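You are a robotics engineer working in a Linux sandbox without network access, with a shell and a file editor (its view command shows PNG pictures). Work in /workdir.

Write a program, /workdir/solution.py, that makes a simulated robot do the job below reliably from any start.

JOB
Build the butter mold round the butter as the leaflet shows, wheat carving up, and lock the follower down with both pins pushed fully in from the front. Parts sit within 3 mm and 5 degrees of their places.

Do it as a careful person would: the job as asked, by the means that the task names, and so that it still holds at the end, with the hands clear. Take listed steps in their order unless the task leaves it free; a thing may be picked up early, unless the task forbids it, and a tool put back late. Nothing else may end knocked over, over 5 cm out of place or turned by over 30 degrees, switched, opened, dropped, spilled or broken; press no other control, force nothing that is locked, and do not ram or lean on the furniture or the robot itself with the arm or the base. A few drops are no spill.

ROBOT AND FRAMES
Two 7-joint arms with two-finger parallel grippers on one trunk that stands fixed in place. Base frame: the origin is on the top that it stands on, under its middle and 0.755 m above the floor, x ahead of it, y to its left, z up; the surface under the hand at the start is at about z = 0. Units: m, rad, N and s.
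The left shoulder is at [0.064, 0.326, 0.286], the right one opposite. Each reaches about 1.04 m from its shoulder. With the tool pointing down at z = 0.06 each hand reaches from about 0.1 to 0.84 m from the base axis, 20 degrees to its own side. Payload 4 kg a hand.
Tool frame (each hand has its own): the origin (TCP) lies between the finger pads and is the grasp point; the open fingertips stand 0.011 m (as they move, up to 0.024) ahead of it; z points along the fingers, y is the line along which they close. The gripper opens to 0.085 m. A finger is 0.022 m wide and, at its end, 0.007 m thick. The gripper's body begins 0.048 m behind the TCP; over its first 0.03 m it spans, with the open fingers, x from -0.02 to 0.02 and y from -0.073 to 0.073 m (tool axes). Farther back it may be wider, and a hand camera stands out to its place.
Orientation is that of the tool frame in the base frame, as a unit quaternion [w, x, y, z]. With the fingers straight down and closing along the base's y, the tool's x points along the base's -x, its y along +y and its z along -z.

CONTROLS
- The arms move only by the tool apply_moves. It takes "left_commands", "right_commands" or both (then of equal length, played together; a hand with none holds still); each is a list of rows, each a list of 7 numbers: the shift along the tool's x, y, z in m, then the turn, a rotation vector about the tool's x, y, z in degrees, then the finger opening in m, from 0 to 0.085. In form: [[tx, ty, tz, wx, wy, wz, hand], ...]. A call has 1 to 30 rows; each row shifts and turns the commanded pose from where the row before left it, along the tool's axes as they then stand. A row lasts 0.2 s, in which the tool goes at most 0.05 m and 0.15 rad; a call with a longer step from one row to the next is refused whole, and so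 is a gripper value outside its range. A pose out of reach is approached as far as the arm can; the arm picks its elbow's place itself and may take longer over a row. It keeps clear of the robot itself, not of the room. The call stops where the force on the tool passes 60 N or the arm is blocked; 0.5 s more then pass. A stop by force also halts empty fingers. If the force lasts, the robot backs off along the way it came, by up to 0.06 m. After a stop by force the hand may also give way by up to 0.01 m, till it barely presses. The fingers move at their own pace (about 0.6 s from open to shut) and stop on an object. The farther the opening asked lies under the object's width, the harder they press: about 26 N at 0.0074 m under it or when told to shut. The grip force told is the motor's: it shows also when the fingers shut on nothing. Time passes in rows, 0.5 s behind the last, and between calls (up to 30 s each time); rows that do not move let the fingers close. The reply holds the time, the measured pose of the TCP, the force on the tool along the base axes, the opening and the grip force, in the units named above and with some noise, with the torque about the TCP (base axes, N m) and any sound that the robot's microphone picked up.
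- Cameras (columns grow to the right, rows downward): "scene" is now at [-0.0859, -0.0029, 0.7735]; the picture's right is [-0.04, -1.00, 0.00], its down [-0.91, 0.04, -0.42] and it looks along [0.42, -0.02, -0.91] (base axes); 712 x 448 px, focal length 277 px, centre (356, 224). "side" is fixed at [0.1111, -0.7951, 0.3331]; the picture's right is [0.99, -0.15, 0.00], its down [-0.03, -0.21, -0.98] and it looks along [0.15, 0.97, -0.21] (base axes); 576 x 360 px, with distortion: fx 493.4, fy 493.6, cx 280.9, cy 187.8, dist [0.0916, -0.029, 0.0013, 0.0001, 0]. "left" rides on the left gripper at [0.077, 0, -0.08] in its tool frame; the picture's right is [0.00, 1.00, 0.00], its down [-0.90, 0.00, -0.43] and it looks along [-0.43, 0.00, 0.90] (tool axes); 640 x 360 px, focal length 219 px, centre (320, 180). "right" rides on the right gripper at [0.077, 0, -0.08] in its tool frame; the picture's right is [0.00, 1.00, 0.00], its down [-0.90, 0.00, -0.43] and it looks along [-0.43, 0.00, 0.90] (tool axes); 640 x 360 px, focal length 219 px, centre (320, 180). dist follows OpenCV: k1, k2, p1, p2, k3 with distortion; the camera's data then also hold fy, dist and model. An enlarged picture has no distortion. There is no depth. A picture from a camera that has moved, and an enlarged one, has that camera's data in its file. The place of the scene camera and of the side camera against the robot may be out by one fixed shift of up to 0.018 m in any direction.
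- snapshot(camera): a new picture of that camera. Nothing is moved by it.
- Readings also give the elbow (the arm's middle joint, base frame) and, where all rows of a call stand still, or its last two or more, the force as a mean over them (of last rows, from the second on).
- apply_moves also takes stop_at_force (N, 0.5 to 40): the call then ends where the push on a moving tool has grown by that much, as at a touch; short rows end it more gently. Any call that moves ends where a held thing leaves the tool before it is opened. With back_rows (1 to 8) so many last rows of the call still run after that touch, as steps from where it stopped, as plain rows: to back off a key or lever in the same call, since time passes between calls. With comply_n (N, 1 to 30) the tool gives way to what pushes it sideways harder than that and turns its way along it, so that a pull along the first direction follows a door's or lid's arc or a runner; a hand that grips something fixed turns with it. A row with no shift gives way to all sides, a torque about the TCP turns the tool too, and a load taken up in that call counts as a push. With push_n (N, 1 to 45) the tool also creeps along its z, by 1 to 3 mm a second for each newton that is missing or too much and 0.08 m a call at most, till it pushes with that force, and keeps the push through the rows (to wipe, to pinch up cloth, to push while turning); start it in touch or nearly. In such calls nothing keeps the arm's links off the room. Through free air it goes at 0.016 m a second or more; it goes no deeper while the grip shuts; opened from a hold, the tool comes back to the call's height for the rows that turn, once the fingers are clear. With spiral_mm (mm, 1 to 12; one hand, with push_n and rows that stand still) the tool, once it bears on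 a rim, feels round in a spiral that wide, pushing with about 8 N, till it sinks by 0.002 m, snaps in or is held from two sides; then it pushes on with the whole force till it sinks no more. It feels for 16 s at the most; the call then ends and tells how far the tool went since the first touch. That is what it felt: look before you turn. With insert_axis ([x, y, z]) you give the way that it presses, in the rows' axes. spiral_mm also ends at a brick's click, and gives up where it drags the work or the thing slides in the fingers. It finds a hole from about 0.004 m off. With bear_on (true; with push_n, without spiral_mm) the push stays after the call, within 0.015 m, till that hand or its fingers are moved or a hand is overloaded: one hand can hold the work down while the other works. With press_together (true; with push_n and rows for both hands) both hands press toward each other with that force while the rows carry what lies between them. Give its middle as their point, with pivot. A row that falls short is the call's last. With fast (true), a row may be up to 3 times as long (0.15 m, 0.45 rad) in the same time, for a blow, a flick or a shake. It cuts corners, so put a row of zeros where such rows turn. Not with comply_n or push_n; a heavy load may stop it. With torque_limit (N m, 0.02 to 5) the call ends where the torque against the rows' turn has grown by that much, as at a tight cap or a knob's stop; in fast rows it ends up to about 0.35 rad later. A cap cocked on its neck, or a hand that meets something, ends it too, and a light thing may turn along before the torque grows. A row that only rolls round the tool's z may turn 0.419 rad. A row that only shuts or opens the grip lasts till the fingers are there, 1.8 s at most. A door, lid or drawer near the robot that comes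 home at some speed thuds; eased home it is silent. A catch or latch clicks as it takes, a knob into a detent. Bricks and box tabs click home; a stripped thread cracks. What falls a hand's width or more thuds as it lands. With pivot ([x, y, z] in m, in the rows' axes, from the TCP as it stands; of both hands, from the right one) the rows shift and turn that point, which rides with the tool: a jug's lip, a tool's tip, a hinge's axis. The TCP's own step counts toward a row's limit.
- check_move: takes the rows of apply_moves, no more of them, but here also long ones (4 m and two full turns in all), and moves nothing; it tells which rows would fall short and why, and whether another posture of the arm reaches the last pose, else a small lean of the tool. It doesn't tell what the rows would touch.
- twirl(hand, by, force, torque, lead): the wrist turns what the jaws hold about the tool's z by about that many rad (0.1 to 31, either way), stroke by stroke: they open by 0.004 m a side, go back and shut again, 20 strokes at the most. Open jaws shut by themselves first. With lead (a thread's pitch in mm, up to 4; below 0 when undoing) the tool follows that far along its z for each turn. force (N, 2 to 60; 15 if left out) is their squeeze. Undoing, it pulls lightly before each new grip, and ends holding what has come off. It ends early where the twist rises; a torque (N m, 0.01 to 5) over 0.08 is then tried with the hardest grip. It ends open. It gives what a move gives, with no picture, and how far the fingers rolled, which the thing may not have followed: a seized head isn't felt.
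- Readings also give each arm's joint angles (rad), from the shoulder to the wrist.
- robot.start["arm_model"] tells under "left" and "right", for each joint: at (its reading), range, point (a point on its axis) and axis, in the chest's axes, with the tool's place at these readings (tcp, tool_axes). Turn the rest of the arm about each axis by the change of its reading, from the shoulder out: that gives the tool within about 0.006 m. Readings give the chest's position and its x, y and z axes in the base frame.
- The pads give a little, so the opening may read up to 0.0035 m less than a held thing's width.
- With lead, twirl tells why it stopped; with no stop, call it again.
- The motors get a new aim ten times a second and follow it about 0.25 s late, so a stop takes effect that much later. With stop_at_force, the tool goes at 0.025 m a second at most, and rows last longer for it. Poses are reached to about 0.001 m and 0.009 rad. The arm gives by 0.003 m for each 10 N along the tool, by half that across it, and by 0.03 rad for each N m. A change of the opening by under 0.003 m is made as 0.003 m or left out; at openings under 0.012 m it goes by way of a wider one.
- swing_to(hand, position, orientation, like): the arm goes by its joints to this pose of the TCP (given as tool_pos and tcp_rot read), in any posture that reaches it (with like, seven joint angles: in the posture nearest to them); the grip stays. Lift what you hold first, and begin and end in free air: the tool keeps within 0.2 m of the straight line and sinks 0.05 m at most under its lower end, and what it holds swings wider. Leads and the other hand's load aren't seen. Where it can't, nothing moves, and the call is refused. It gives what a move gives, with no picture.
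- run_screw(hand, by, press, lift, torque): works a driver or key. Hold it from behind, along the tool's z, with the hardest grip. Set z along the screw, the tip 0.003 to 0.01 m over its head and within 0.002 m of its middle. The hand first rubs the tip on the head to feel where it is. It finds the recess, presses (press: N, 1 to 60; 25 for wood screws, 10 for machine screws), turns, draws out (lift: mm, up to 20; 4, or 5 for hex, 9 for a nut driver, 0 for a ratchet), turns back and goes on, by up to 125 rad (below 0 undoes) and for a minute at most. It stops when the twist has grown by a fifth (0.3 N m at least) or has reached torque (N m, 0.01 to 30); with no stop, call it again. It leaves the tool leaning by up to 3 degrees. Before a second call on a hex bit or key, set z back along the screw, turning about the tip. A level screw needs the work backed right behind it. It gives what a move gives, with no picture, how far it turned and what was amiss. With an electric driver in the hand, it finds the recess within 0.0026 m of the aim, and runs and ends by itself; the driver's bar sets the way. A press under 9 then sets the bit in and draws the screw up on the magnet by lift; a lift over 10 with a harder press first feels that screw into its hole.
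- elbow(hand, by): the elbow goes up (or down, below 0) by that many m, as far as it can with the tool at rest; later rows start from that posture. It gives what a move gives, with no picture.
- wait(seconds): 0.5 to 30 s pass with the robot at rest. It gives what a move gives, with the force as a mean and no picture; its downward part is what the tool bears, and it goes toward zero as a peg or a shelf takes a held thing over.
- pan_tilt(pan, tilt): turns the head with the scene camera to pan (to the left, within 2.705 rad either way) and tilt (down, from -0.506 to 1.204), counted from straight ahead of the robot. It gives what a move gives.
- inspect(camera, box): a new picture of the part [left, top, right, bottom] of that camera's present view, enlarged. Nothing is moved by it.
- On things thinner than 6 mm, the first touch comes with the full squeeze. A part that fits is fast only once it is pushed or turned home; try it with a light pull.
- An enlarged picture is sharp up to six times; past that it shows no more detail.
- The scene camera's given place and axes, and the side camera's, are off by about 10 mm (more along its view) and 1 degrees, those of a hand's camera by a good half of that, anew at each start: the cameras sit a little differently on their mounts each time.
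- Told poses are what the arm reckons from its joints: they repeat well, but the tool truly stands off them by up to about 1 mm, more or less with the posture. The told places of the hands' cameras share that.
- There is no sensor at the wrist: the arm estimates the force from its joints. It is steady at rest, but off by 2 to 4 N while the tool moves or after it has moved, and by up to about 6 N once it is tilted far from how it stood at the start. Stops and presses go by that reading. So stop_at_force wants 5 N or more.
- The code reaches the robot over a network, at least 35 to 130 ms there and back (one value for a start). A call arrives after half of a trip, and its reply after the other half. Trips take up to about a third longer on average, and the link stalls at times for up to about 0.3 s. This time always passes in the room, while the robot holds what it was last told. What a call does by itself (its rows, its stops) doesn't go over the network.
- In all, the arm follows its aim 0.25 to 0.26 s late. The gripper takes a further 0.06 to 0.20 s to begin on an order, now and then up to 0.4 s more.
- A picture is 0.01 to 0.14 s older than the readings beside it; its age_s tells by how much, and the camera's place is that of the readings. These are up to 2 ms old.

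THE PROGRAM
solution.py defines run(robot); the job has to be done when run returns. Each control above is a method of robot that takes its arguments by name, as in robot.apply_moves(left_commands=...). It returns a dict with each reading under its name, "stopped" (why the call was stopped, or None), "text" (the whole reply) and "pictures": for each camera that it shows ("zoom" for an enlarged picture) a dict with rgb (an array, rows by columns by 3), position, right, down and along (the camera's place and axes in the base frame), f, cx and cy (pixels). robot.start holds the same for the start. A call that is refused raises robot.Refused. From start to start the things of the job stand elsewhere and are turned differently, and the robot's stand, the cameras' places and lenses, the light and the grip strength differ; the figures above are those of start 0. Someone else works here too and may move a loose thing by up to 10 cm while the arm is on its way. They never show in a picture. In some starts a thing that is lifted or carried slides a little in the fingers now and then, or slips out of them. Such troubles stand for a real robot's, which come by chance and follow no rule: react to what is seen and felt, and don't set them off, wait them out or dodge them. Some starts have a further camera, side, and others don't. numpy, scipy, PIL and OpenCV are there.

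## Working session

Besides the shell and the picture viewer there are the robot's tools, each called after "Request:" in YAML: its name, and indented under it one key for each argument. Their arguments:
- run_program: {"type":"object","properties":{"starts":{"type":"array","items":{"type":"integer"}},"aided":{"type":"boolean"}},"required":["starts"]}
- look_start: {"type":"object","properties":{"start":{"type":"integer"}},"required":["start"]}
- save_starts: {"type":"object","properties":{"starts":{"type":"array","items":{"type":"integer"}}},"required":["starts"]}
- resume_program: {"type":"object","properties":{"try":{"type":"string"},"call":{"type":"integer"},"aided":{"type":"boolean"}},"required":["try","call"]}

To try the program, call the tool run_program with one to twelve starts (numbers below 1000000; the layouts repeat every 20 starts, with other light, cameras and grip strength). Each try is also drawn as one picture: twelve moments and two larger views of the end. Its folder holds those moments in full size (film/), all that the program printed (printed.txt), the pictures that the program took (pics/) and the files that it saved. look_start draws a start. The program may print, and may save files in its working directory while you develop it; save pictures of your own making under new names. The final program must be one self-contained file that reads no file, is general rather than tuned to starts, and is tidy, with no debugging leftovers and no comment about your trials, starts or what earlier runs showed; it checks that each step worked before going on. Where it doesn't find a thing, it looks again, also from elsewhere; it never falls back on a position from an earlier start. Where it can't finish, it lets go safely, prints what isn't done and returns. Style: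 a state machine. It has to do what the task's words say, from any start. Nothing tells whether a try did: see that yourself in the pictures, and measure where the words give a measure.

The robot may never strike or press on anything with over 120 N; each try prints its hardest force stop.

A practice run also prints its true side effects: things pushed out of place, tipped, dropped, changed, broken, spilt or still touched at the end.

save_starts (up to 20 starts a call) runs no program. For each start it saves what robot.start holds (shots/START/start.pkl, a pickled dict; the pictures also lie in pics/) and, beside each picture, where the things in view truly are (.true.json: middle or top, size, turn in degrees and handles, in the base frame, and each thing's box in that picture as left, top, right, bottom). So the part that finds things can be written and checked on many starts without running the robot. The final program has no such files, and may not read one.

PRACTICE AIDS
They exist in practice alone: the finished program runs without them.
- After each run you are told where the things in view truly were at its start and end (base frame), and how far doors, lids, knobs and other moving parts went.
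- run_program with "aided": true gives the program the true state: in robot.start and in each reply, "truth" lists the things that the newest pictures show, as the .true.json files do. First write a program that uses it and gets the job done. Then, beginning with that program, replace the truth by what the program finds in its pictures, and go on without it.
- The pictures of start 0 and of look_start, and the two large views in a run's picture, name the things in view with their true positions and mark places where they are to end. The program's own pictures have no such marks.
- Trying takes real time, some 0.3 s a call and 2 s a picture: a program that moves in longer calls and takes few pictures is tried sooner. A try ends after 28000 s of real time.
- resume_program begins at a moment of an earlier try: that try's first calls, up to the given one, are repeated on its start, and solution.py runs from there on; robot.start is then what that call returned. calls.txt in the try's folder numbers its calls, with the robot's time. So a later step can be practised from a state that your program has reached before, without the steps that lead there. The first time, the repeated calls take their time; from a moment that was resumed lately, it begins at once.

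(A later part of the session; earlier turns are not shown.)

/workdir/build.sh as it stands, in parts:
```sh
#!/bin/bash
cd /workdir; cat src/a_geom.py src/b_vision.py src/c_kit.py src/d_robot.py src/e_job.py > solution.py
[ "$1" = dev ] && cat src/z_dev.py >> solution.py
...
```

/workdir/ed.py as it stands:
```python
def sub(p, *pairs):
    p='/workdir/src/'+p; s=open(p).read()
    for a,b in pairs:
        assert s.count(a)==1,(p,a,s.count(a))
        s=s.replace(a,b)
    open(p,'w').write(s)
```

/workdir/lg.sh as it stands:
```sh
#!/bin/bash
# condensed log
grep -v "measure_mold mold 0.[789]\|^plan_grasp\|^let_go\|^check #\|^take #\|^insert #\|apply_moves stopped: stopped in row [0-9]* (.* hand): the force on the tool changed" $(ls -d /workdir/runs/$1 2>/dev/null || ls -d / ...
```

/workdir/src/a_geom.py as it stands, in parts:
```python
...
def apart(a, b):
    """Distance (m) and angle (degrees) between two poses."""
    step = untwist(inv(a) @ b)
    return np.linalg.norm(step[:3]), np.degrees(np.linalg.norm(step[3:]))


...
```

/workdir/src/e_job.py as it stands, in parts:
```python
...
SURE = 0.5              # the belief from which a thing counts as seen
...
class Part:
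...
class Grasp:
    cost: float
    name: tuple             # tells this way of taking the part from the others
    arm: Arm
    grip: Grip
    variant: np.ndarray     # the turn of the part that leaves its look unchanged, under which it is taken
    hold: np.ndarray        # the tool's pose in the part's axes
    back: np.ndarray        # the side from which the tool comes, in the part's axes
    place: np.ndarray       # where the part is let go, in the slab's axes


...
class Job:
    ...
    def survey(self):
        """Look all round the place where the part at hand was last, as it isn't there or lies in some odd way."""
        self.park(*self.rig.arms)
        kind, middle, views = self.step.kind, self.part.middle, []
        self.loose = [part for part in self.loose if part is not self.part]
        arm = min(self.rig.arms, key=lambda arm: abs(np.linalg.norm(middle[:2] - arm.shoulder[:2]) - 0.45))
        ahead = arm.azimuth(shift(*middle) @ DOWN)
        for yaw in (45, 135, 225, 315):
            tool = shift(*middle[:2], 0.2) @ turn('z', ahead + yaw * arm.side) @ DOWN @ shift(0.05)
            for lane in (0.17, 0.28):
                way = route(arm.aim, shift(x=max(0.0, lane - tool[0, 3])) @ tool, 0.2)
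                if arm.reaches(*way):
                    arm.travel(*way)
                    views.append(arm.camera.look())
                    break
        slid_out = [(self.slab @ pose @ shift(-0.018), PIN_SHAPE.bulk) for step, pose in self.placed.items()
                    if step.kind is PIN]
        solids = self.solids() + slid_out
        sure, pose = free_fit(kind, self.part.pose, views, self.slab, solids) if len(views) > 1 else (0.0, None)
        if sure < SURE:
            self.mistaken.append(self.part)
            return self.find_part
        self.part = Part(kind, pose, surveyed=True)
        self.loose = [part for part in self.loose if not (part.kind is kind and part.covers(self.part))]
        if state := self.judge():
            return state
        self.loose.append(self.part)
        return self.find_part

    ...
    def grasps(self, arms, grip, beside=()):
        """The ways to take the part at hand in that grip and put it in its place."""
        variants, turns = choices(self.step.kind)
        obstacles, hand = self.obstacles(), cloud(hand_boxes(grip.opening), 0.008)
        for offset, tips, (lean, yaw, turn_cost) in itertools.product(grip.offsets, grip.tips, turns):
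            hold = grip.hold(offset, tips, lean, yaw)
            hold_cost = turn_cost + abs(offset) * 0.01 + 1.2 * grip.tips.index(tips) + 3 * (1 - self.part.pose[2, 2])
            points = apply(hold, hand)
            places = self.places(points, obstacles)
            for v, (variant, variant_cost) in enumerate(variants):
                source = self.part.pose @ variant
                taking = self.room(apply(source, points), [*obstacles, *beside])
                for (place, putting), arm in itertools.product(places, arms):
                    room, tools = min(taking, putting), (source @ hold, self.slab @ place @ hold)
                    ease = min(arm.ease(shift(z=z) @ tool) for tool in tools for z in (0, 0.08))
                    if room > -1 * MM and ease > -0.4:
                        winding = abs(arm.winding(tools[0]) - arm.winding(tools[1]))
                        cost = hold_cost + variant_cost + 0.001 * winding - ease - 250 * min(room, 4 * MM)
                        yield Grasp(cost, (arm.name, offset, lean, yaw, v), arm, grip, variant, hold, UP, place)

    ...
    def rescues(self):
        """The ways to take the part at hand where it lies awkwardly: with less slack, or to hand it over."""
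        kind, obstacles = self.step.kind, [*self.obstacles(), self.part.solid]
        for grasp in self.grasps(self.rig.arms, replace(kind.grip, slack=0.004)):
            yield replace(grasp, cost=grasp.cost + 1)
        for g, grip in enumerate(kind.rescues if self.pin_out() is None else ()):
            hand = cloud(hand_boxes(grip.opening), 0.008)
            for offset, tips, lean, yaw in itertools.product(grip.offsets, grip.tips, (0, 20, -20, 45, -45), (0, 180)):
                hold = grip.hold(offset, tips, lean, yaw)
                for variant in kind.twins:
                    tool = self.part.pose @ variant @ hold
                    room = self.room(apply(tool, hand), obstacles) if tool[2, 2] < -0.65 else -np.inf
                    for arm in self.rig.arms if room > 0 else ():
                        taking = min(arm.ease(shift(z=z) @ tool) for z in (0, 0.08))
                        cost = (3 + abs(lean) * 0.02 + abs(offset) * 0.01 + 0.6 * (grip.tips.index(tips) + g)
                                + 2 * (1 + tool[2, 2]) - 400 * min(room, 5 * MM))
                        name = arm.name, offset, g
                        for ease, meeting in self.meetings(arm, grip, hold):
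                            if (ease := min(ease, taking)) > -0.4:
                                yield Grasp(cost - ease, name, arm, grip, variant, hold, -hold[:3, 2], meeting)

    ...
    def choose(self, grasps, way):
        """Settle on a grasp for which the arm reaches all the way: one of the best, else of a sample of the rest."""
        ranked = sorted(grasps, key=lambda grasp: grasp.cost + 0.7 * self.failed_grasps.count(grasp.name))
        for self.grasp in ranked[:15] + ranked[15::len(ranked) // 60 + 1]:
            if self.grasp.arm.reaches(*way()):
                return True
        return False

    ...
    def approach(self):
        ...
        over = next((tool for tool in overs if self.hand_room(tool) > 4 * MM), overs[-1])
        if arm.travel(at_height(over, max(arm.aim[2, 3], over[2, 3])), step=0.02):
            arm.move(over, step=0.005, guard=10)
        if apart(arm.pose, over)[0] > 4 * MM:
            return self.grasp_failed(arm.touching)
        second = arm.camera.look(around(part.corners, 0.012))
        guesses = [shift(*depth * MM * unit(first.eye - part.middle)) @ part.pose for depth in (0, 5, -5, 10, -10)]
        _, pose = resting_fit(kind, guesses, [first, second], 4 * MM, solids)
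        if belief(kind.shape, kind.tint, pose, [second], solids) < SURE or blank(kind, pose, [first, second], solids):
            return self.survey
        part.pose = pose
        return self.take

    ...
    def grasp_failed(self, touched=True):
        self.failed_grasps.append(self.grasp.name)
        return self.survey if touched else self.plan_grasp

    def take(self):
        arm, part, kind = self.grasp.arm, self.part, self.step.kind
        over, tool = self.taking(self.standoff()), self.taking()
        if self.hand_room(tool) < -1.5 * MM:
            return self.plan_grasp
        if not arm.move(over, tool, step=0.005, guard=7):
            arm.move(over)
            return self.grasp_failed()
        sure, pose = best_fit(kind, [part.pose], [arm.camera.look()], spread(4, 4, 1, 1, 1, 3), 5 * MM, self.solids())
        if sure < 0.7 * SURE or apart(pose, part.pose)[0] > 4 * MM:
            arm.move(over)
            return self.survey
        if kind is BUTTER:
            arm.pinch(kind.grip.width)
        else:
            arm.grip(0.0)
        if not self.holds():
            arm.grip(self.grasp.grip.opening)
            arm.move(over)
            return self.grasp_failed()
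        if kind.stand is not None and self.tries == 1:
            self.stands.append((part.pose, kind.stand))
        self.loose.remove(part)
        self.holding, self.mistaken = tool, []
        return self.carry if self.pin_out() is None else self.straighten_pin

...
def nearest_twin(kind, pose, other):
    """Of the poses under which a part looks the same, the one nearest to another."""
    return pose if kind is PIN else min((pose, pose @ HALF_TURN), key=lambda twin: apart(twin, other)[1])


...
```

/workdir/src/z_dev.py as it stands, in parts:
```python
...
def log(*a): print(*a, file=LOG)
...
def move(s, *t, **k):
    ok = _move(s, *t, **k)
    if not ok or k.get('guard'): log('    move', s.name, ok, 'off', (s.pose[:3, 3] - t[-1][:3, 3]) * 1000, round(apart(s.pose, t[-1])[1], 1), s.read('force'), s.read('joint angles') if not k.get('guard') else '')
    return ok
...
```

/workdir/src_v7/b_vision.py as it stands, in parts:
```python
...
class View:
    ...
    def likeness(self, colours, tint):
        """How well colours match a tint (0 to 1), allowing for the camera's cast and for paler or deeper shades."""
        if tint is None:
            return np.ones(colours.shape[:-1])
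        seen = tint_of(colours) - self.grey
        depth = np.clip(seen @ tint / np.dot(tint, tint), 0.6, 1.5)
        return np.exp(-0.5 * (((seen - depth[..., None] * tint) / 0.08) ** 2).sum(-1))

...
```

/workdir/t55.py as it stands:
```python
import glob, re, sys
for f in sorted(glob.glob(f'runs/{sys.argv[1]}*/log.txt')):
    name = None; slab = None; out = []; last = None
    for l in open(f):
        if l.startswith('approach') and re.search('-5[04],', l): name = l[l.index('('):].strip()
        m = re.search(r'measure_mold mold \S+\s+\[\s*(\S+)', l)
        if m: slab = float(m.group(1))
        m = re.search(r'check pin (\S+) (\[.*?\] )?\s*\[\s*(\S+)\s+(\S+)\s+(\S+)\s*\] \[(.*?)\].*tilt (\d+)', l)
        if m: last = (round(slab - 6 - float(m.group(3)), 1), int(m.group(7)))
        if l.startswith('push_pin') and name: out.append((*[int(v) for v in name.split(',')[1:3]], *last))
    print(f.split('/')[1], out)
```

```bash
cd /workdir && for s in 752 758 748; do echo == $s; ./lg.sh 059_start$s 150 | grep -B7 -A4 "^survey" | grep -v "still_there\|check: \|free_fit took"; done
```

```text
== 752
 search side wall 0.22 [(0.78, 396, -184, 12), (0.77, 331, -184, 12), (0.52, 383, -181, 12)]
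 search follower 0.22 [(0.81, 300, 186, 12)]
approach #37 t=120.0 real=311 ('right', 0, 0, 0, 1) 
 [1] approach wheat block 0.84 [175. 245.3 9.9] [20.8 -13.1 3.5] err [-0.1 0.4 -2.2] ( -158.0 tilt 12)
 search wheat block 0.03 [(0.56, 172, 244, 0), (0.51, 178, 246, 12)]
 move right True off [-0.5 -0.1 -0.2] 0.1 [-0.6, -0.1, 2.3] 
 [2] approach wheat block 0.46 [0.87, 0.06] [175. 245.2 10.1] [20.9 -12.8 3.3] err [57.9 40.4 10.] ( -150.0 tilt 0)
survey #42 t=153.1 real=327 
 move right False off [-2.1 0. 1.6] 0.5 [-0.6, 0.4, 0.5] [-0.194, 0.264, 0.864, 1.7, -0.421, 1.789, -0.387]
 move right False off [3.4 1.1 0.5] 0.3 [-0.3, -0.6, -1.0] [1.052, 0.757, -0.625, 1.222, 0.429, 1.288, 2.068]
 search wheat block 0.12 [(0.72, 116, 204, 0), (0.6, 117, 205, 12), (0.4, 126, 210, 0)]
== 758
carry #260 t=451.9 real=719 (0.012, 20.0)
 [53] measure_hold side wall 0.40 [0.5, 0.4, 0.17] [181.6 -21.9 134.1] [-89.9 0.8 0.5] err [0.3 -1.4 16.1] ( -90.0 tilt 0)
 [54] measure_hold side wall 0.92 [0.8, 0.94, 0.94] [181.8 -21.8 118.6] [-90. 0.4 0.] err [0.8 -1. 0.6] ( -90.0 tilt 0)
 [56] measure_hold side wall 0.88 [0.67, 0.89, 0.95] [181.7 -21.3 105.8] [-90. -0.1 0.1] err [0.6 -1.2 0.8] ( -90.0 tilt 0)
 #272 apply_moves stopped: stopped in row 25 (right hand): the held thing left the tool; the commanded pose is now the mea
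 move right False off [0. -0.1 30.] 0.2 [-1.1, -1.2, 0.5] 
 [58] check side wall 0.55 [0.91, 0.2, 0.57] [183.3 -21.5 54.7] [-89.9 0. 1.2] err [0.6 -1.5 4.7] ( -90.0 tilt 3)
survey #279 t=471.6 real=751 
 search side wall 0.12 []
 search side wall 0.12 []
 [59] survey side wall 0.92 [0.95, 0.94, 0.83, 0.94] [183.7 -21.8 50.2] [-89.9 -0. 3.1] err [-0.1 -1.8 0.1] ( -90.0 tilt 3)
== 748
 [2] approach wheat block 0.83 [0.78, 0.94] [180.4 229.5 12.7] [142.7 0. 0.] err [0.4 0.5 0.7] ( -37.0 tilt 0)
 move right True off [0.9 -0.3 -0.3] 0.5 [-1.2, -0.3, -2.3] 
 [3] take wheat block 0.96 [180. 229.5 12.3] [142.7 -0.1 0.1] err [0.1 0.5 0.3] ( -37.0 tilt 0)
carry #46 t=156.1 real=302 (0.0541, 26.5)
 #48 apply_moves stopped: stopped in row 5 (right hand): the held thing left the tool; the commanded pose is now the meas
 move right False off [-64.3 197.7 29.1] 126.6 [-0.6, -0.2, -1.4] [1.246, 0.785, -0.145, 1.257, 0.115, 1.11, -2.04]
dropped #49 t=159.7 real=305 (0.0, 20.7)
survey #50 t=160.9 real=306 
 search wheat block 0.12 [(0.73, 179, 236, 12), (0.4, 179, 240, 0)]
 search wheat block 0.12 [(0.73, 179, 236, 12), (0.41, 179, 230, 0)]
--
find_part #291 t=544.6 real=854 the follower 
approach #296 t=556.0 real=865 ('right', 0, 0, 90, 1) 
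 [69] approach follower 0.78 [308.2 203.2 11.9] [0.4 0. 0.] err [0.2 0.2 -0.1] ( -180.0 tilt 0)
 search follower 0.03 [(0.78, 308, 203, 12)]
 move right True off [0.2 0.4 -0.3] 0.3 [0.9, 0.1, 0.9] 
 [70] approach follower 0.32 [0.78, 0.03] [308.2 203.2 12.] [0.4 0. 0.] err [69.2 6.2 0.] ( 180.0 tilt 0)
survey #301 t=568.1 real=880 
 move right False off [-1.3 -0.5 -2.1] 0.4 [-2.5, 0.1, -0.6] [-0.962, 0.234, -0.11, 1.677, -0.312, 1.695, -0.621]
 search follower 0.12 [(0.88, 240, 198, 12), (0.57, 226, 198, 12), (0.46, 242, 198, 0)]
 search follower 0.12 [(0.65, 240, 198, 12)]
```

```bash
cd /workdir && python3 - <<'E'
from ed import sub
sub('b_vision.py',
("""        \"\"\"How well colours match a tint (0 to 1), allowing for the camera's cast and for paler or deeper shades.\"\"\"
""","""        \"\"\"How well colours match a tint (0 to 1), allowing for the camera's cast, for shades and for glare.\"\"\"
"""),
("""        depth = np.clip(seen @ tint / np.dot(tint, tint), 0.6, 1.5)
""","""        palest = np.interp(colours.mean(-1), (0.4, 0.55), (0.6, 0.19 / np.linalg.norm(tint)))
        depth = np.clip(seen @ tint / np.dot(tint, tint), palest, 1.5)
"""))
sub('e_job.py',
("""    name: tuple             # tells this way of taking the part from the others
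""","""    name: tuple             # tells this way of taking the part from the others: how the hand stands, and where
"""),
("""yield Grasp(cost, (arm.name, offset, lean, yaw, v), arm,""","""yield Grasp(cost, ((arm.name, lean, yaw, v), offset), arm,"""),
("""name = arm.name, offset, g""","""name = (arm.name, g), offset"""),
("""        ranked = sorted(grasps, key=lambda grasp: grasp.cost + 0.7 * self.failed_grasps.count(grasp.name))
""","""        def cost(grasp):
            alike = sum((name[0] == grasp.name[0]) + (name == grasp.name) for name in self.failed_grasps)
            return grasp.cost + 0.35 * alike

        ranked = sorted(grasps, key=cost)
"""),
("""        if sure < SURE:
            return self.survey
        part.pose = pose
        if apart(part.pose, planned)""","""        if sure < SURE:
            return self.not_seen()
        part.pose = pose
        if apart(part.pose, planned)"""),
("""[first, second], solids):
            return self.survey
""","""[first, second], solids):
            return self.not_seen()
"""),
("""            arm.move(over)
            return self.survey
""","""            arm.move(over)
            return self.not_seen()
"""),
("""    def take(self):""","""    def not_seen(self):
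        \"\"\"A part that was just seen from all sides may only be hard to see from where this grasp has the camera.\"\"\"
        return self.grasp_failed() if self.part.surveyed else self.survey

    def take(self):"""),
("""        self.part = Part(kind, pose, surveyed=True)
""","""        self.part = Part(kind, nearest_twin(kind, pose, self.part.pose), surveyed=True)
"""))
E
sed -i "s/re.search('-5\[04\],', l)/re.search('-5[04]\\\\)', l)/; s/out.append((\*\[int(v) for v in name.split(',')\[1:3\]\], \*last))/out.append((name, *last))/" t55.py; ./build.sh dev; awk 'length>120' src/[a-e]*.py; grep -n "astype(np.float32)" src/b_vision.py | head
```

```text
1987 solution.py
21:        self.image = cv2.GaussianBlur(picture['rgb'].astype(np.float32) / 255, (0, 0), 0.7)
35:        flat = np.clip(pixels, -9999, 9999).astype(np.float32).reshape(len(pixels), -1, 2)
77:        view.image = (0.3 + yellow[..., None] * (0.6 * np.exp([tint[0], 0, -tint[1]]) - 0.3)).astype(np.float32)
170:    shown = view.in_frame(pixels).astype(np.float32)
171:    tinted = (view.likeness(level, tint) * shown).astype(np.float32)
178:        means = [cv2.filter2D(image, -1, (mask / mask.sum()).astype(np.float32), borderType=cv2.BORDER_CONSTANT)
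184:        axes = turn('z', yaw)[:2, :2].astype(np.float32)
208:        tinted = view.likeness(view.image, tint).astype(np.float32)
```

Request:
run_program:
  starts: [751,770,771,791,763,764,766,769,774,775,777,760]
  aided: true

```text
start 751: the program ran to its end; ended at 737 s after 447 calls; force stops 0; side effects: none; picture: runs/060_start751/film.png
truly, at the start (base frame, m): carved wheat block middle [0.153, 0.194, 0.018], turned -70.0 degrees; short end wall middle [0.305, 0.215, 0.046], turned 0.0 degrees; long side wall middle [0.28, -0.285, 0.046], turned -90.0 degrees; locking pin middle [0.186, -0.24, 0.03], turned -90.0 degrees; short end wall middle [0.305, 0.15, 0.046], turned 0.0 degrees; long side wall middle [0.345, -0.285, 0.046], turned -90.0 degrees; locking pin middle [0.186, -0.315, 0.03], turned -90.0 degrees; worked butter middle [0.338, -0.005, 0.023], turned -90.0 degrees; follower middle [0.25, 0.085, 0.039], turned 0.0 degrees; dinner candle middle [0.616, 0.328, 0.238], turned 73.0 degrees; leaflet middle [0.615, 0.0, 0.133], turned -90.0 degrees; dinner candle middle [0.58, 0.472, 0.238], turned 100.0 degrees; candlestick middle [0.616, 0.327, 0.07], turned -111.0 degrees; soapstone slab middle [0.215, -0.07, 0.028], turned -90.0 degrees; butter making board middle [0.25, -0.07, 0.017], turned -90.0 degrees
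truly, at the end (base frame, m): carved wheat block middle [0.215, -0.07, 0.044], turned -90.0 degrees; short end wall middle [0.216, -0.013, 0.064], turned 0.0 degrees; long side wall middle [0.249, -0.071, 0.064], turned -90.0 degrees; locking pin middle [0.209, -0.039, 0.086], turned -90.0 degrees; short end wall middle [0.216, -0.127, 0.064], turned 0.0 degrees; long side wall middle [0.181, -0.071, 0.064], turned -90.0 degrees; locking pin middle [0.209, -0.102, 0.086], turned -90.0 degrees; worked butter middle [0.215, -0.07, 0.061], turned -90.0 degrees; follower middle [0.216, -0.07, 0.099], turned 90.0 degrees; dinner candle middle [0.58, 0.472, 0.238], turned 100.0 degrees; dinner candle middle [0.616, 0.328, 0.238], turned 73.0 degrees; candlestick middle [0.58, 0.471, 0.07], turned -84.0 degrees; salt shaker middle [0.554, -0.641, 0.06], turned -95.0 degrees; serving turntable middle [0.589, -0.537, 0.022], turned to -0.0 degrees (shut 0.0, open 360.0); pepper shaker middle [0.605, -0.646, 0.06], turned -95.0 degrees
truly, parts that move: serving turntable turns from 0 (shut) to 360 (open) degrees: -0 at the start, -0 to -0 on the way, -0 at the end
The mold is built and both pins are in.
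{'find_part': 9, 'approach': 10, 'carry': 9, 'dropped': 0, 'put_back': 0, 'push_pin': 2, 'hand_over': 0, 'survey': 0, 'straighten_pin': 0} 1115

start 770: the program ran to its end; ended at 727 s after 447 calls; force stops 0; side effects: none; picture: runs/060_start770/film.png
truly, at the start (base frame, m): carved wheat block middle [0.173, 0.215, 0.018], turned -104.0 degrees; short end wall middle [0.305, 0.215, 0.046], turned 0.0 degrees; long side wall middle [0.28, -0.285, 0.046], turned -90.0 degrees; locking pin middle [0.186, -0.24, 0.03], turned -90.0 degrees; short end wall middle [0.305, 0.15, 0.046], turned 0.0 degrees; long side wall middle [0.345, -0.285, 0.046], turned -90.0 degrees; locking pin middle [0.186, -0.315, 0.03], turned -90.0 degrees; worked butter middle [0.338, -0.005, 0.023], turned -90.0 degrees; follower middle [0.25, 0.085, 0.039], turned 0.0 degrees; serving turntable middle [0.528, -0.52, 0.022], turned to -0.0 degrees (shut 0.0, open 360.0); turntable foot middle [0.528, -0.52, 0.007], turned -83.0 degrees; dinner candle middle [0.589, 0.354, 0.238], turned 76.0 degrees; salt shaker middle [0.516, -0.629, 0.06], turned -83.0 degrees; pepper shaker middle [0.567, -0.623, 0.06], turned -83.0 degrees; leaflet middle [0.615, 0.0, 0.133], turned -90.0 degrees; soapstone slab middle [0.215, -0.07, 0.028], turned -90.0 degrees
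truly, at the end (base frame, m): carved wheat block middle [0.215, -0.07, 0.044], turned -90.0 degrees; short end wall middle [0.216, -0.013, 0.064], turned 0.0 degrees; long side wall middle [0.249, -0.07, 0.064], turned -90.0 degrees; locking pin middle [0.209, -0.04, 0.086], turned -90.0 degrees; short end wall middle [0.216, -0.127, 0.064], turned 0.0 degrees; long side wall middle [0.181, -0.071, 0.064], turned -90.0 degrees; locking pin middle [0.209, -0.102, 0.086], turned -90.0 degrees; worked butter middle [0.216, -0.071, 0.061], turned -90.0 degrees; follower middle [0.216, -0.07, 0.099], turned 90.0 degrees; dinner candle middle [0.609, 0.486, 0.238], turned 101.0 degrees; dinner candle middle [0.589, 0.354, 0.238], turned 76.0 degrees; salt shaker middle [0.516, -0.629, 0.06], turned -83.0 degrees; serving turntable middle [0.528, -0.52, 0.022], turned to -0.0 degrees (shut 0.0, open 360.0); turntable foot middle [0.528, -0.52, 0.007], turned -83.0 degrees; pepper shaker middle [0.567, -0.623, 0.06], turned -83.0 degrees; candlestick middle [0.609, 0.485, 0.07], turned -83.0 degrees
truly, parts that move: serving turntable turns from 0 (shut) to 360 (open) degrees: -0 at the start, -0 to -0 on the way, -0 at the end
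The mold is built and both pins are in.
{'find_part': 9, 'approach': 10, 'carry': 9, 'dropped': 0, 'put_back': 0, 'push_pin': 2, 'hand_over': 0, 'survey': 0, 'straighten_pin': 0} 1130

start 771: the program ran to its end; ended at 751 s after 467 calls; force stops 0; side effects: none; picture: runs/060_start771/film.png
truly, at the start (base frame, m): carved wheat block middle [0.153, 0.194, 0.018], turned -70.0 degrees; short end wall middle [0.305, 0.215, 0.046], turned 0.0 degrees; long side wall middle [0.28, -0.285, 0.046], turned -90.0 degrees; locking pin middle [0.186, -0.24, 0.03], turned -90.0 degrees; short end wall middle [0.305, 0.15, 0.046], turned 0.0 degrees; long side wall middle [0.345, -0.285, 0.046], turned -90.0 degrees; locking pin middle [0.186, -0.315, 0.03], turned -90.0 degrees; worked butter middle [0.338, -0.005, 0.023], turned -90.0 degrees; follower middle [0.25, 0.085, 0.039], turned 0.0 degrees; leaflet middle [0.615, 0.0, 0.133], turned -90.0 degrees; dinner candle middle [0.616, 0.328, 0.238], turned 73.0 degrees; candlestick middle [0.616, 0.327, 0.07], turned -111.0 degrees; dinner candle middle [0.58, 0.472, 0.238], turned 100.0 degrees; butter making board middle [0.25, -0.07, 0.017], turned -90.0 degrees; serving turntable middle [0.589, -0.537, 0.022], turned to -0.0 degrees (shut 0.0, open 360.0); soapstone slab middle [0.215, -0.07, 0.028], turned -90.0 degrees
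truly, at the end (base frame, m): carved wheat block middle [0.216, -0.07, 0.044], turned -90.0 degrees; short end wall middle [0.216, -0.013, 0.064], turned 0.0 degrees; long side wall middle [0.249, -0.071, 0.064], turned -90.0 degrees; locking pin middle [0.209, -0.04, 0.086], turned -90.0 degrees; short end wall middle [0.216, -0.127, 0.064], turned 0.0 degrees; long side wall middle [0.181, -0.071, 0.064], turned -90.0 degrees; locking pin middle [0.209, -0.102, 0.086], turned -90.0 degrees; worked butter middle [0.215, -0.069, 0.061], turned -90.0 degrees; follower middle [0.216, -0.071, 0.099], turned 90.0 degrees; dinner candle middle [0.58, 0.472, 0.238], turned 100.0 degrees; dinner candle middle [0.616, 0.328, 0.238], turned 73.0 degrees; candlestick middle [0.58, 0.471, 0.07], turned -84.0 degrees; salt shaker middle [0.554, -0.641, 0.06], turned -95.0 degrees; serving turntable middle [0.589, -0.537, 0.022], turned to -0.0 degrees (shut 0.0, open 360.0); turntable foot middle [0.589, -0.537, 0.007], turned -95.0 degrees; pepper shaker middle [0.605, -0.646, 0.06], turned -95.0 degrees
truly, parts that move: serving turntable turns from 0 (shut) to 360 (open) degrees: -0 at the start, -0 to -0 on the way, -0 at the end
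The mold is built and both pins are in.
{'find_part': 9, 'approach': 10, 'carry': 9, 'dropped': 0, 'put_back': 0, 'push_pin': 2, 'hand_over': 0, 'survey': 0, 'straighten_pin': 0} 1144

start 791: the program ran to its end; ended at 776 s after 454 calls; force stops 0; side effects: none; picture: runs/060_start791/film.png
truly, at the start (base frame, m): carved wheat block middle [0.153, 0.194, 0.018], turned -70.0 degrees; short end wall middle [0.305, 0.215, 0.046], turned 0.0 degrees; long side wall middle [0.28, -0.285, 0.046], turned -90.0 degrees; locking pin middle [0.186, -0.24, 0.03], turned -90.0 degrees; short end wall middle [0.305, 0.15, 0.046], turned 0.0 degrees; long side wall middle [0.345, -0.285, 0.046], turned -90.0 degrees; locking pin middle [0.186, -0.315, 0.03], turned -90.0 degrees; worked butter middle [0.338, -0.005, 0.023], turned -90.0 degrees; follower middle [0.25, 0.085, 0.039], turned 0.0 degrees; leaflet middle [0.615, 0.0, 0.133], turned -90.0 degrees; dinner candle middle [0.616, 0.328, 0.238], turned 73.0 degrees; serving turntable middle [0.589, -0.537, 0.022], turned to -0.0 degrees (shut 0.0, open 360.0); butter making board middle [0.25, -0.07, 0.017], turned -90.0 degrees; soapstone slab middle [0.215, -0.07, 0.028], turned -90.0 degrees; candlestick middle [0.616, 0.327, 0.07], turned -111.0 degrees; salt shaker middle [0.554, -0.641, 0.06], turned -95.0 degrees
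truly, at the end (base frame, m): carved wheat block middle [0.215, -0.07, 0.044], turned -90.0 degrees; short end wall middle [0.216, -0.014, 0.064], turned 0.0 degrees; long side wall middle [0.249, -0.071, 0.064], turned -90.0 degrees; locking pin middle [0.209, -0.039, 0.086], turned -90.0 degrees; short end wall middle [0.216, -0.127, 0.064], turned 0.0 degrees; long side wall middle [0.181, -0.071, 0.064], turned -90.0 degrees; locking pin middle [0.209, -0.103, 0.086], turned -90.0 degrees; worked butter middle [0.215, -0.07, 0.061], turned -90.0 degrees; follower middle [0.216, -0.071, 0.099], turned 90.0 degrees; dinner candle middle [0.58, 0.472, 0.238], turned 100.0 degrees; dinner candle middle [0.616, 0.328, 0.238], turned 73.0 degrees; candlestick middle [0.58, 0.471, 0.07], turned -84.0 degrees; salt shaker middle [0.554, -0.641, 0.06], turned -95.0 degrees; serving turntable middle [0.589, -0.537, 0.022], turned to -0.0 degrees (shut 0.0, open 360.0); pepper shaker middle [0.605, -0.646, 0.06], turned -95.0 degrees
truly, parts that move: serving turntable turns from 0 (shut) to 360 (open) degrees: -0 at the start, -0 to -0 on the way, -0 at the end
The mold is built and both pins are in.
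{'find_part': 9, 'approach': 10, 'carry': 9, 'dropped': 0, 'put_back': 0, 'push_pin': 2, 'hand_over': 0, 'survey': 0, 'straighten_pin': 0} 1171

start 763: the program ran to its end; ended at 701 s after 411 calls; force stops 0; side effects: none; picture: runs/060_start763/film.png
truly, at the start (base frame, m): carved wheat block middle [0.222, 0.257, 0.018], turned 60.0 degrees; short end wall middle [0.355, 0.265, 0.046], turned 0.0 degrees; long side wall middle [0.33, -0.235, 0.046], turned -90.0 degrees; locking pin middle [0.236, -0.19, 0.03], turned -90.0 degrees; short end wall middle [0.355, 0.2, 0.046], turned 0.0 degrees; long side wall middle [0.395, -0.235, 0.046], turned -90.0 degrees; locking pin middle [0.236, -0.265, 0.03], turned -90.0 degrees; worked butter middle [0.39, 0.029, 0.023], turned -105.0 degrees; follower middle [0.3, 0.135, 0.039], turned 0.0 degrees; butter making board middle [0.3, -0.02, 0.017], turned -90.0 degrees; soapstone slab middle [0.265, -0.02, 0.028], turned -90.0 degrees; leaflet middle [0.665, 0.05, 0.133], turned -90.0 degrees; dinner candle middle [0.683, 0.396, 0.238], turned 68.0 degrees
truly, at the end (base frame, m): carved wheat block middle [0.265, -0.02, 0.044], turned 90.0 degrees; short end wall middle [0.266, 0.037, 0.064], turned 0.0 degrees; long side wall middle [0.299, -0.02, 0.064], turned -90.0 degrees; locking pin middle [0.259, 0.011, 0.086], turned -90.0 degrees; short end wall middle [0.266, -0.077, 0.064], turned 0.0 degrees; long side wall middle [0.231, -0.019, 0.064], turned -90.0 degrees; locking pin middle [0.259, -0.051, 0.086], turned -90.0 degrees; worked butter middle [0.265, -0.02, 0.061], turned -90.0 degrees; follower middle [0.266, -0.02, 0.099], turned 90.0 degrees; dinner candle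 middle [0.644, 0.537, 0.238], turned 95.0 degrees; dinner candle middle [0.683, 0.396, 0.238], turned 68.0 degrees; salt shaker middle [0.577, -0.637, 0.06], turned -116.0 degrees
truly, parts that move: serving turntable turns from 0 (shut) to 360 (open) degrees: -0 at the start, -0 to -0 on the way, -0 at the end
The mold is built and both pins are in.
{'find_part': 9, 'approach': 9, 'carry': 9, 'dropped': 0, 'put_back': 0, 'push_pin': 2, 'hand_over': 0, 'survey': 0, 'straighten_pin': 0} 1089

start 764: the program ran to its end; ended at 691 s after 419 calls; force stops 0; side effects: none; picture: runs/060_start764/film.png
truly, at the start (base frame, m): carved wheat block middle [0.196, 0.317, 0.018], turned 178.0 degrees; short end wall middle [0.355, 0.315, 0.046], turned 0.0 degrees; long side wall middle [0.33, -0.185, 0.046], turned -90.0 degrees; locking pin middle [0.236, -0.14, 0.03], turned -90.0 degrees; short end wall middle [0.355, 0.25, 0.046], turned 0.0 degrees; long side wall middle [0.395, -0.185, 0.046], turned -90.0 degrees; locking pin middle [0.236, -0.215, 0.03], turned -90.0 degrees; worked butter middle [0.388, 0.095, 0.023], turned -90.0 degrees; follower middle [0.3, 0.185, 0.039], turned 0.0 degrees; dinner candle middle [0.693, 0.418, 0.238], turned 109.0 degrees; dinner candle middle [0.628, 0.574, 0.238], turned 119.0 degrees; butter making board middle [0.3, 0.03, 0.017], turned -90.0 degrees; soapstone slab middle [0.265, 0.03, 0.028], turned -90.0 degrees; leaflet middle [0.665, 0.1, 0.133], turned -90.0 degrees; candlestick middle [0.693, 0.417, 0.07], turned -75.0 degrees; candlestick middle [0.629, 0.572, 0.07], turned -65.0 degrees
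truly, at the end (base frame, m): carved wheat block middle [0.265, 0.03, 0.044], turned -90.0 degrees; short end wall middle [0.266, 0.087, 0.064], turned 0.0 degrees; long side wall middle [0.299, 0.03, 0.064], turned -90.0 degrees; locking pin middle [0.259, 0.061, 0.086], turned -90.0 degrees; short end wall middle [0.266, -0.027, 0.064], turned 0.0 degrees; long side wall middle [0.231, 0.03, 0.064], turned -90.0 degrees; locking pin middle [0.259, -0.002, 0.086], turned -90.0 degrees; worked butter middle [0.266, 0.03, 0.061], turned -90.0 degrees; follower middle [0.266, 0.03, 0.099], turned 90.0 degrees; dinner candle middle [0.628, 0.574, 0.238], turned 119.0 degrees; dinner candle middle [0.693, 0.418, 0.238], turned 109.0 degrees
truly, parts that move: serving turntable turns from 0 (shut) to 360 (open) degrees: -0 at the start, -0 to -0 on the way, -0 at the end
The mold is built and both pins are in.
{'find_part': 9, 'approach': 9, 'carry': 9, 'dropped': 0, 'put_back': 0, 'push_pin': 2, 'hand_over': 0, 'survey': 0, 'straighten_pin': 0} 1046

start 766: the program ran to its end; ended at 690 s after 388 calls; force stops 0; side effects: none; picture: runs/060_start766/film.png
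truly, at the start (base frame, m): carved wheat block middle [0.176, 0.225, 0.018], turned -108.0 degrees; short end wall middle [0.355, 0.315, 0.046], turned 0.0 degrees; long side wall middle [0.33, -0.185, 0.046], turned -90.0 degrees; locking pin middle [0.236, -0.14, 0.03], turned -90.0 degrees; short end wall middle [0.355, 0.25, 0.046], turned 0.0 degrees; long side wall middle [0.395, -0.185, 0.046], turned -90.0 degrees; locking pin middle [0.236, -0.215, 0.03], turned -90.0 degrees; worked butter middle [0.388, 0.095, 0.023], turned -90.0 degrees; follower middle [0.3, 0.185, 0.039], turned 0.0 degrees; dinner candle middle [0.685, 0.464, 0.238], turned 92.0 degrees; leaflet middle [0.665, 0.1, 0.133], turned -90.0 degrees; butter making board middle [0.3, 0.03, 0.017], turned -90.0 degrees; soapstone slab middle [0.265, 0.03, 0.028], turned -90.0 degrees; candlestick middle [0.685, 0.462, 0.07], turned -92.0 degrees; dinner candle middle [0.705, 0.587, 0.238], turned 92.0 degrees
truly, at the end (base frame, m): carved wheat block middle [0.265, 0.03, 0.044], turned -90.0 degrees; short end wall middle [0.266, 0.087, 0.064], turned 0.0 degrees; long side wall middle [0.299, 0.029, 0.064], turned -90.0 degrees; locking pin middle [0.259, 0.061, 0.086], turned -90.0 degrees; short end wall middle [0.266, -0.027, 0.064], turned 0.0 degrees; long side wall middle [0.231, 0.029, 0.064], turned -90.0 degrees; locking pin middle [0.259, -0.001, 0.086], turned -90.0 degrees; worked butter middle [0.265, 0.03, 0.061], turned -90.0 degrees; follower middle [0.265, 0.03, 0.099], turned 90.0 degrees; dinner candle middle [0.685, 0.464, 0.238], turned 92.0 degrees; dinner candle middle [0.705, 0.587, 0.238], turned 92.0 degrees
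The mold is built and both pins are in.
{'find_part': 9, 'approach': 9, 'carry': 9, 'dropped': 0, 'put_back': 0, 'push_pin': 2, 'hand_over': 0, 'survey': 0, 'straighten_pin': 0} 1044

start 769: the program ran to its end; ended at 655 s after 378 calls; force stops 0; side effects: none; picture: runs/060_start769/film.png
truly, at the start (base frame, m): carved wheat block middle [0.198, 0.259, 0.018], turned 76.0 degrees; short end wall middle [0.355, 0.265, 0.046], turned 0.0 degrees; long side wall middle [0.33, -0.235, 0.046], turned -90.0 degrees; locking pin middle [0.236, -0.19, 0.03], turned -90.0 degrees; short end wall middle [0.355, 0.2, 0.046], turned 0.0 degrees; long side wall middle [0.395, -0.235, 0.046], turned -90.0 degrees; locking pin middle [0.236, -0.265, 0.03], turned -90.0 degrees; worked butter middle [0.388, 0.045, 0.023], turned -90.0 degrees; follower middle [0.3, 0.135, 0.039], turned 0.0 degrees; dinner candle middle [0.683, 0.387, 0.238], turned 100.0 degrees; dinner candle middle [0.671, 0.539, 0.238], turned 97.0 degrees; leaflet middle [0.665, 0.05, 0.133], turned -90.0 degrees; candlestick middle [0.684, 0.385, 0.07], turned -84.0 degrees; butter making board middle [0.3, -0.02, 0.017], turned -90.0 degrees; soapstone slab middle [0.265, -0.02, 0.028], turned -90.0 degrees
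truly, at the end (base frame, m): carved wheat block middle [0.265, -0.02, 0.044], turned 90.0 degrees; short end wall middle [0.266, 0.037, 0.064], turned 0.0 degrees; long side wall middle [0.299, -0.02, 0.064], turned -90.0 degrees; locking pin middle [0.259, 0.011, 0.086], turned -90.0 degrees; short end wall middle [0.266, -0.077, 0.064], turned 0.0 degrees; long side wall middle [0.231, -0.02, 0.064], turned -90.0 degrees; locking pin middle [0.259, -0.052, 0.086], turned -90.0 degrees; worked butter middle [0.265, -0.021, 0.061], turned -90.0 degrees; follower middle [0.266, -0.02, 0.099], turned 90.0 degrees; dinner candle middle [0.671, 0.539, 0.238], turned 97.0 degrees; dinner candle middle [0.683, 0.387, 0.238], turned 100.0 degrees; salt shaker middle [0.572, -0.681, 0.06], turned -116.0 degrees
truly, parts that move: serving turntable turns from 0 (shut) to 360 (open) degrees: -0 at the start, -0 to -0 on the way, -0 at the end
The mold is built and both pins are in.
{'find_part': 9, 'approach': 9, 'carry': 9, 'dropped': 0, 'put_back': 0, 'push_pin': 2, 'hand_over': 0, 'survey': 0, 'straighten_pin': 0} 1015

start 774: the program ran to its end; ended at 711 s after 419 calls; force stops 0; side effects: none; picture: runs/060_start774/film.png
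truly, at the start (base frame, m): carved wheat block middle [0.212, 0.256, 0.018], turned -140.0 degrees; short end wall middle [0.355, 0.265, 0.046], turned 0.0 degrees; long side wall middle [0.33, -0.235, 0.046], turned -90.0 degrees; locking pin middle [0.236, -0.19, 0.03], turned -90.0 degrees; short end wall middle [0.355, 0.2, 0.046], turned 0.0 degrees; long side wall middle [0.395, -0.235, 0.046], turned -90.0 degrees; locking pin middle [0.236, -0.265, 0.03], turned -90.0 degrees; worked butter middle [0.388, 0.045, 0.023], turned -90.0 degrees; follower middle [0.3, 0.135, 0.039], turned 0.0 degrees; dinner candle middle [0.645, 0.343, 0.238], turned 105.0 degrees; soapstone slab middle [0.265, -0.02, 0.028], turned -90.0 degrees; leaflet middle [0.665, 0.05, 0.133], turned -90.0 degrees; butter making board middle [0.3, -0.02, 0.017], turned -90.0 degrees; candlestick middle [0.646, 0.342, 0.07], turned -79.0 degrees; dinner candle middle [0.699, 0.518, 0.238], turned 102.0 degrees
truly, at the end (base frame, m): carved wheat block middle [0.265, -0.02, 0.044], turned -90.0 degrees; short end wall middle [0.266, 0.037, 0.064], turned 0.0 degrees; long side wall middle [0.299, -0.021, 0.064], turned -90.0 degrees; locking pin middle [0.259, 0.01, 0.086], turned -90.0 degrees; short end wall middle [0.266, -0.077, 0.064], turned 0.0 degrees; long side wall middle [0.231, -0.021, 0.064], turned -90.0 degrees; locking pin middle [0.259, -0.052, 0.086], turned -90.0 degrees; worked butter middle [0.265, -0.019, 0.061], turned -90.0 degrees; follower middle [0.265, -0.02, 0.099], turned 90.0 degrees; dinner candle middle [0.645, 0.343, 0.238], turned 105.0 degrees; dinner candle middle [0.699, 0.518, 0.238], turned 102.0 degrees; salt shaker middle [0.567, -0.682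, 0.06], turned -116.0 degrees
truly, parts that move: serving turntable turns from 0 (shut) to 360 (open) degrees: -0 at the start, -0 to -0 on the way, -0 at the end
The mold is built and both pins are in.
{'find_part': 9, 'approach': 9, 'carry': 9, 'dropped': 0, 'put_back': 0, 'push_pin': 2, 'hand_over': 0, 'survey': 0, 'straighten_pin': 0} 1038

start 775: the program ran to its end; ended at 710 s after 424 calls; force stops 0; side effects: none; picture: runs/060_start775/film.png
truly, at the start (base frame, m): carved wheat block middle [0.169, 0.215, 0.017], turned -129.0 degrees; short end wall middle [0.355, 0.315, 0.046], turned 0.0 degrees; long side wall middle [0.33, -0.185, 0.046], turned -90.0 degrees; locking pin middle [0.236, -0.14, 0.03], turned -90.0 degrees; short end wall middle [0.355, 0.25, 0.046], turned 0.0 degrees; long side wall middle [0.395, -0.185, 0.046], turned -90.0 degrees; locking pin middle [0.236, -0.215, 0.03], turned -90.0 degrees; worked butter middle [0.388, 0.095, 0.023], turned -90.0 degrees; follower middle [0.3, 0.185, 0.039], turned 0.0 degrees; dinner candle middle [0.655, 0.387, 0.238], turned 110.0 degrees; soapstone slab middle [0.265, 0.03, 0.028], turned -90.0 degrees; butter making board middle [0.3, 0.03, 0.017], turned -90.0 degrees; leaflet middle [0.665, 0.1, 0.133], turned -90.0 degrees; candlestick middle [0.656, 0.386, 0.07], turned -74.0 degrees
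truly, at the end (base frame, m): carved wheat block middle [0.265, 0.029, 0.044], turned -90.0 degrees; short end wall middle [0.266, 0.087, 0.064], turned 0.0 degrees; long side wall middle [0.299, 0.029, 0.064], turned -90.0 degrees; locking pin middle [0.259, 0.06, 0.086], turned -90.0 degrees; short end wall middle [0.266, -0.028, 0.064], turned 0.0 degrees; long side wall middle [0.231, 0.029, 0.064], turned -90.0 degrees; locking pin middle [0.259, -0.003, 0.086], turned -90.0 degrees; worked butter middle [0.266, 0.03, 0.061], turned -90.0 degrees; follower middle [0.266, 0.029, 0.099], turned 90.0 degrees; dinner candle middle [0.655, 0.387, 0.238], turned 110.0 degrees; salt shaker middle [0.561, -0.527, 0.06], turned -125.0 degrees; pepper shaker middle [0.603, -0.556, 0.06], turned -125.0 degrees; dinner candle middle [0.694, 0.58, 0.238], turned 86.0 degrees
truly, parts that move: serving turntable turns from 0 (shut) to 360 (open) degrees: -0 at the start, -0 to -0 on the way, -0 at the end
The mold is built and both pins are in.
{'find_part': 9, 'approach': 9, 'carry': 9, 'dropped': 0, 'put_back': 0, 'push_pin': 2, 'hand_over': 0, 'survey': 0, 'straighten_pin': 0} 1065

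start 777: the program ran to its end; ended at 687 s after 382 calls; force stops 0; side effects: none; picture: runs/060_start777/film.png
truly, at the start (base frame, m): carved wheat block middle [0.207, 0.237, 0.018], turned 59.0 degrees; short end wall middle [0.355, 0.215, 0.046], turned 0.0 degrees; long side wall middle [0.33, -0.285, 0.046], turned -90.0 degrees; locking pin middle [0.236, -0.24, 0.03], turned -90.0 degrees; short end wall middle [0.355, 0.15, 0.046], turned 0.0 degrees; long side wall middle [0.395, -0.285, 0.046], turned -90.0 degrees; locking pin middle [0.236, -0.315, 0.03], turned -90.0 degrees; worked butter middle [0.38, -0.043, 0.023], turned 82.0 degrees; follower middle [0.3, 0.085, 0.039], turned 0.0 degrees; dinner candle middle [0.674, 0.329, 0.238], turned 101.0 degrees; leaflet middle [0.665, 0.0, 0.133], turned -90.0 degrees; butter making board middle [0.3, -0.07, 0.017], turned -90.0 degrees; soapstone slab middle [0.265, -0.07, 0.028], turned -90.0 degrees; candlestick middle [0.674, 0.327, 0.07], turned -84.0 degrees; dinner candle middle [0.68, 0.473, 0.238], turned 95.0 degrees
truly, at the end (base frame, m): carved wheat block middle [0.265, -0.07, 0.044], turned 90.0 degrees; short end wall middle [0.265, -0.013, 0.064], turned 0.0 degrees; long side wall middle [0.299, -0.071, 0.064], turned -90.0 degrees; locking pin middle [0.259, -0.039, 0.086], turned -90.0 degrees; short end wall middle [0.266, -0.127, 0.064], turned 0.0 degrees; long side wall middle [0.231, -0.071, 0.064], turned -90.0 degrees; locking pin middle [0.259, -0.101, 0.086], turned -90.0 degrees; worked butter middle [0.266, -0.07, 0.061], turned 90.0 degrees; follower middle [0.265, -0.07, 0.099], turned 90.0 degrees; dinner candle middle [0.68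, 0.473, 0.238], turned 95.0 degrees; dinner candle middle [0.674, 0.329, 0.238], turned 101.0 degrees
truly, parts that move: serving turntable turns from 0 (shut) to 360 (open) degrees: -0 at the start, -0 to -0 on the way, -0 at the end
The mold is built and both pins are in.
{'find_part': 9, 'approach': 10, 'carry': 9, 'dropped': 0, 'put_back': 0, 'push_pin': 2, 'hand_over': 0, 'survey': 0, 'straighten_pin': 0} 1047

start 760: the program ran to its end; ended at 734 s after 417 calls; force stops 0; side effects: none; picture: runs/060_start760/film.png
truly, at the start (base frame, m): carved wheat block middle [0.168, 0.223, 0.017], turned 142.0 degrees; short end wall middle [0.355, 0.315, 0.046], turned 0.0 degrees; long side wall middle [0.33, -0.185, 0.046], turned -90.0 degrees; locking pin middle [0.236, -0.14, 0.03], turned -90.0 degrees; short end wall middle [0.355, 0.25, 0.046], turned 0.0 degrees; long side wall middle [0.395, -0.185, 0.046], turned -90.0 degrees; locking pin middle [0.236, -0.215, 0.03], turned -90.0 degrees; worked butter middle [0.388, 0.095, 0.023], turned -90.0 degrees; follower middle [0.3, 0.185, 0.039], turned 0.0 degrees; dinner candle middle [0.685, 0.422, 0.238], turned 118.0 degrees; dinner candle middle [0.695, 0.584, 0.238], turned 83.0 degrees; candlestick middle [0.686, 0.42, 0.07], turned -66.0 degrees; butter making board middle [0.3, 0.03, 0.017], turned -90.0 degrees; soapstone slab middle [0.265, 0.03, 0.028], turned -90.0 degrees; leaflet middle [0.665, 0.1, 0.133], turned -90.0 degrees; candlestick middle [0.695, 0.582, 0.07], turned -102.0 degrees
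truly, at the end (base frame, m): carved wheat block middle [0.265, 0.03, 0.044], turned -90.0 degrees; short end wall middle [0.265, 0.087, 0.064], turned 0.0 degrees; long side wall middle [0.299, 0.03, 0.064], turned -90.0 degrees; locking pin middle [0.259, 0.061, 0.086], turned -90.0 degrees; short end wall middle [0.266, -0.027, 0.064], turned 0.0 degrees; long side wall middle [0.231, 0.03, 0.064], turned -90.0 degrees; locking pin middle [0.259, -0.001, 0.086], turned -90.0 degrees; worked butter middle [0.266, 0.03, 0.061], turned -90.0 degrees; follower middle [0.266, 0.03, 0.099], turned 90.0 degrees; dinner candle middle [0.685, 0.422, 0.238], turned 118.0 degrees; salt shaker middle [0.585, -0.627, 0.06], turned -107.0 degrees; dinner candle middle [0.695, 0.584, 0.238], turned 83.0 degrees
truly, parts that move: serving turntable turns from 0 (shut) to 360 (open) degrees: -0 at the start, -0 to -0 on the way, -0 at the end
The mold is built and both pins are in.
{'find_part': 9, 'approach': 9, 'carry': 9, 'dropped': 0, 'put_back': 0, 'push_pin': 2, 'hand_over': 0, 'survey': 0, 'straighten_pin': 0} 1082
```

```bash
cd /workdir && rm -rf src_v8 && cp -r src src_v8 && python3 - <<'E'
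import glob, re, collections
low = []
for f in sorted(glob.glob('runs/059*/log.txt') + glob.glob('runs/060*/log.txt')):
    run = f.split('/')[1]
    if run == '059_start751': continue
    for l in open(f):
        m = re.match(r'\s+\[(\d+)\] (approach|take|check|measure_hold|back_to_displaced) (.*?) (\d\.\d\d) (\[[\d., ]*\])?.*err \[(.*?)\]', l)
        if m and float(m.group(4)) < 0.58: low.append((run, *m.groups()))
for r in low: print(*r)
E
echo; grep -c "move .* False off" runs/060*/log.txt | tr '\n' ' '; echo; grep -h "pinch" runs/060*/log.txt | awk '{print NF, $NF}' | tr '\n' ';'
```

```text
059_start745 15 measure_hold end wall 0.39 [0.58, 0.16, 0.41] -0.1 -1.3 17.2
059_start745 107 back_to_displaced pin 0.53 None -0.5  0.3  1.2
059_start747 104 back_to_displaced pin 0.48 None 2.2 1.  1.4
059_start747 113 back_to_displaced pin 0.55 None 0.9 1.  1.7
059_start748 70 approach follower 0.32 [0.78, 0.03] 69.2  6.2  0. 
059_start748 88 approach pin 0.51 None 12.4 -1.5 -4.1
059_start750 101 back_to_displaced pin 0.56 None 0.4 2.2 0.7
059_start752 2 approach wheat block 0.46 [0.87, 0.06] 57.9 40.4 10. 
059_start752 85 check pin 0.56 [0.42, 0.66, 0.55] 1.7 1.4 0.8
059_start752 96 check pin 0.54 [0.5, 0.54, 0.59] 0.6 1.3 0.6
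059_start752 98 check pin 0.54 [0.54, 0.54, 0.51] 2.4 0.9 1. 
059_start758 53 measure_hold side wall 0.40 [0.5, 0.4, 0.17]  0.3 -1.4 16.1
059_start758 58 check side wall 0.55 [0.91, 0.2, 0.57]  0.6 -1.5  4.7
059_start758 93 check pin 0.55 [0.61, 0.51, 0.53]  0.7 -2.3  1.5
059_start758 95 check pin 0.56 [0.56, 0.63, 0.43]  0.6 -2.   1.2
059_start759 31 measure_hold end wall 0.45 [0.48, 0.33, 0.54] -4.2 -0.2  1.3
060_start771 102 back_to_displaced pin 0.46 None 1.4 1.2 1.1
060_start771 110 back_to_displaced pin 0.56 None 1.8 0.  0.2
060_start771 111 back_to_displaced pin 0.44 None 1.6 0.8 0.4

runs/060_start751/log.txt:9 runs/060_start760/log.txt:8 runs/060_start763/log.txt:7 runs/060_start764/log.txt:8 runs/060_start766/log.txt:10 runs/060_start769/log.txt:10 runs/060_start770/log.txt:8 runs/060_start771/log.txt:10 runs/060_start774/log.txt:8 runs/060_start775/log.txt:10 runs/060_start777/log.txt:7 runs/060_start791/log.txt:10 
46 48.8>49.3:1.8;46 48.8>49.2:1.7;49 48.8>49.3:2.1;57 48.8>49.1:1.3;16 49.0>49.1:1.5;15 49.0>49.3:1.4;47 48.8>49.2:1.5;45 48.8>49.1:1.6;56 48.8>49.2:1.7;58 48.4>49.2:1.9;11 49.1>49.5:1.4;50 48.8>49.2:1.7;
```

```bash
cd /workdir && python3 - <<'E'
import glob, re
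for f in sorted(glob.glob('runs/059*/log.txt') + glob.glob('runs/060*/log.txt')):
    run = f.split('/')[1]; step = None; ins = False; out = []
    for l in open(f):
        if l.startswith('find_part'): step = ' '.join(l.split()[5:]); ins = False
        if l.startswith('insert'): ins = True
        if l.startswith('let_go'): ins = False
        m = re.match(r'\s+move \w+ False off \[(.*?)\] \S+ \[(.*?)\] $', l)
        if ins and m:
            v = [float(x) for x in m.group(1).split()]
            if max(abs(x) for x in v) > 4.5: out.append((step, round(max(v, key=abs))))
    if out: print(run, out)
E
```

```text
059_start752 [('back wall', 5)]
059_start753 [('back wall', 9)]
059_start758 [('front wall', 30)]
059_start759 [('front wall', 6), ('front wall', 6), ('front wall', 6), ('front wall', 6)]
060_start771 [('right pin', -13)]
060_start791 [('back wall', 8), ('right pin', -11)]
```

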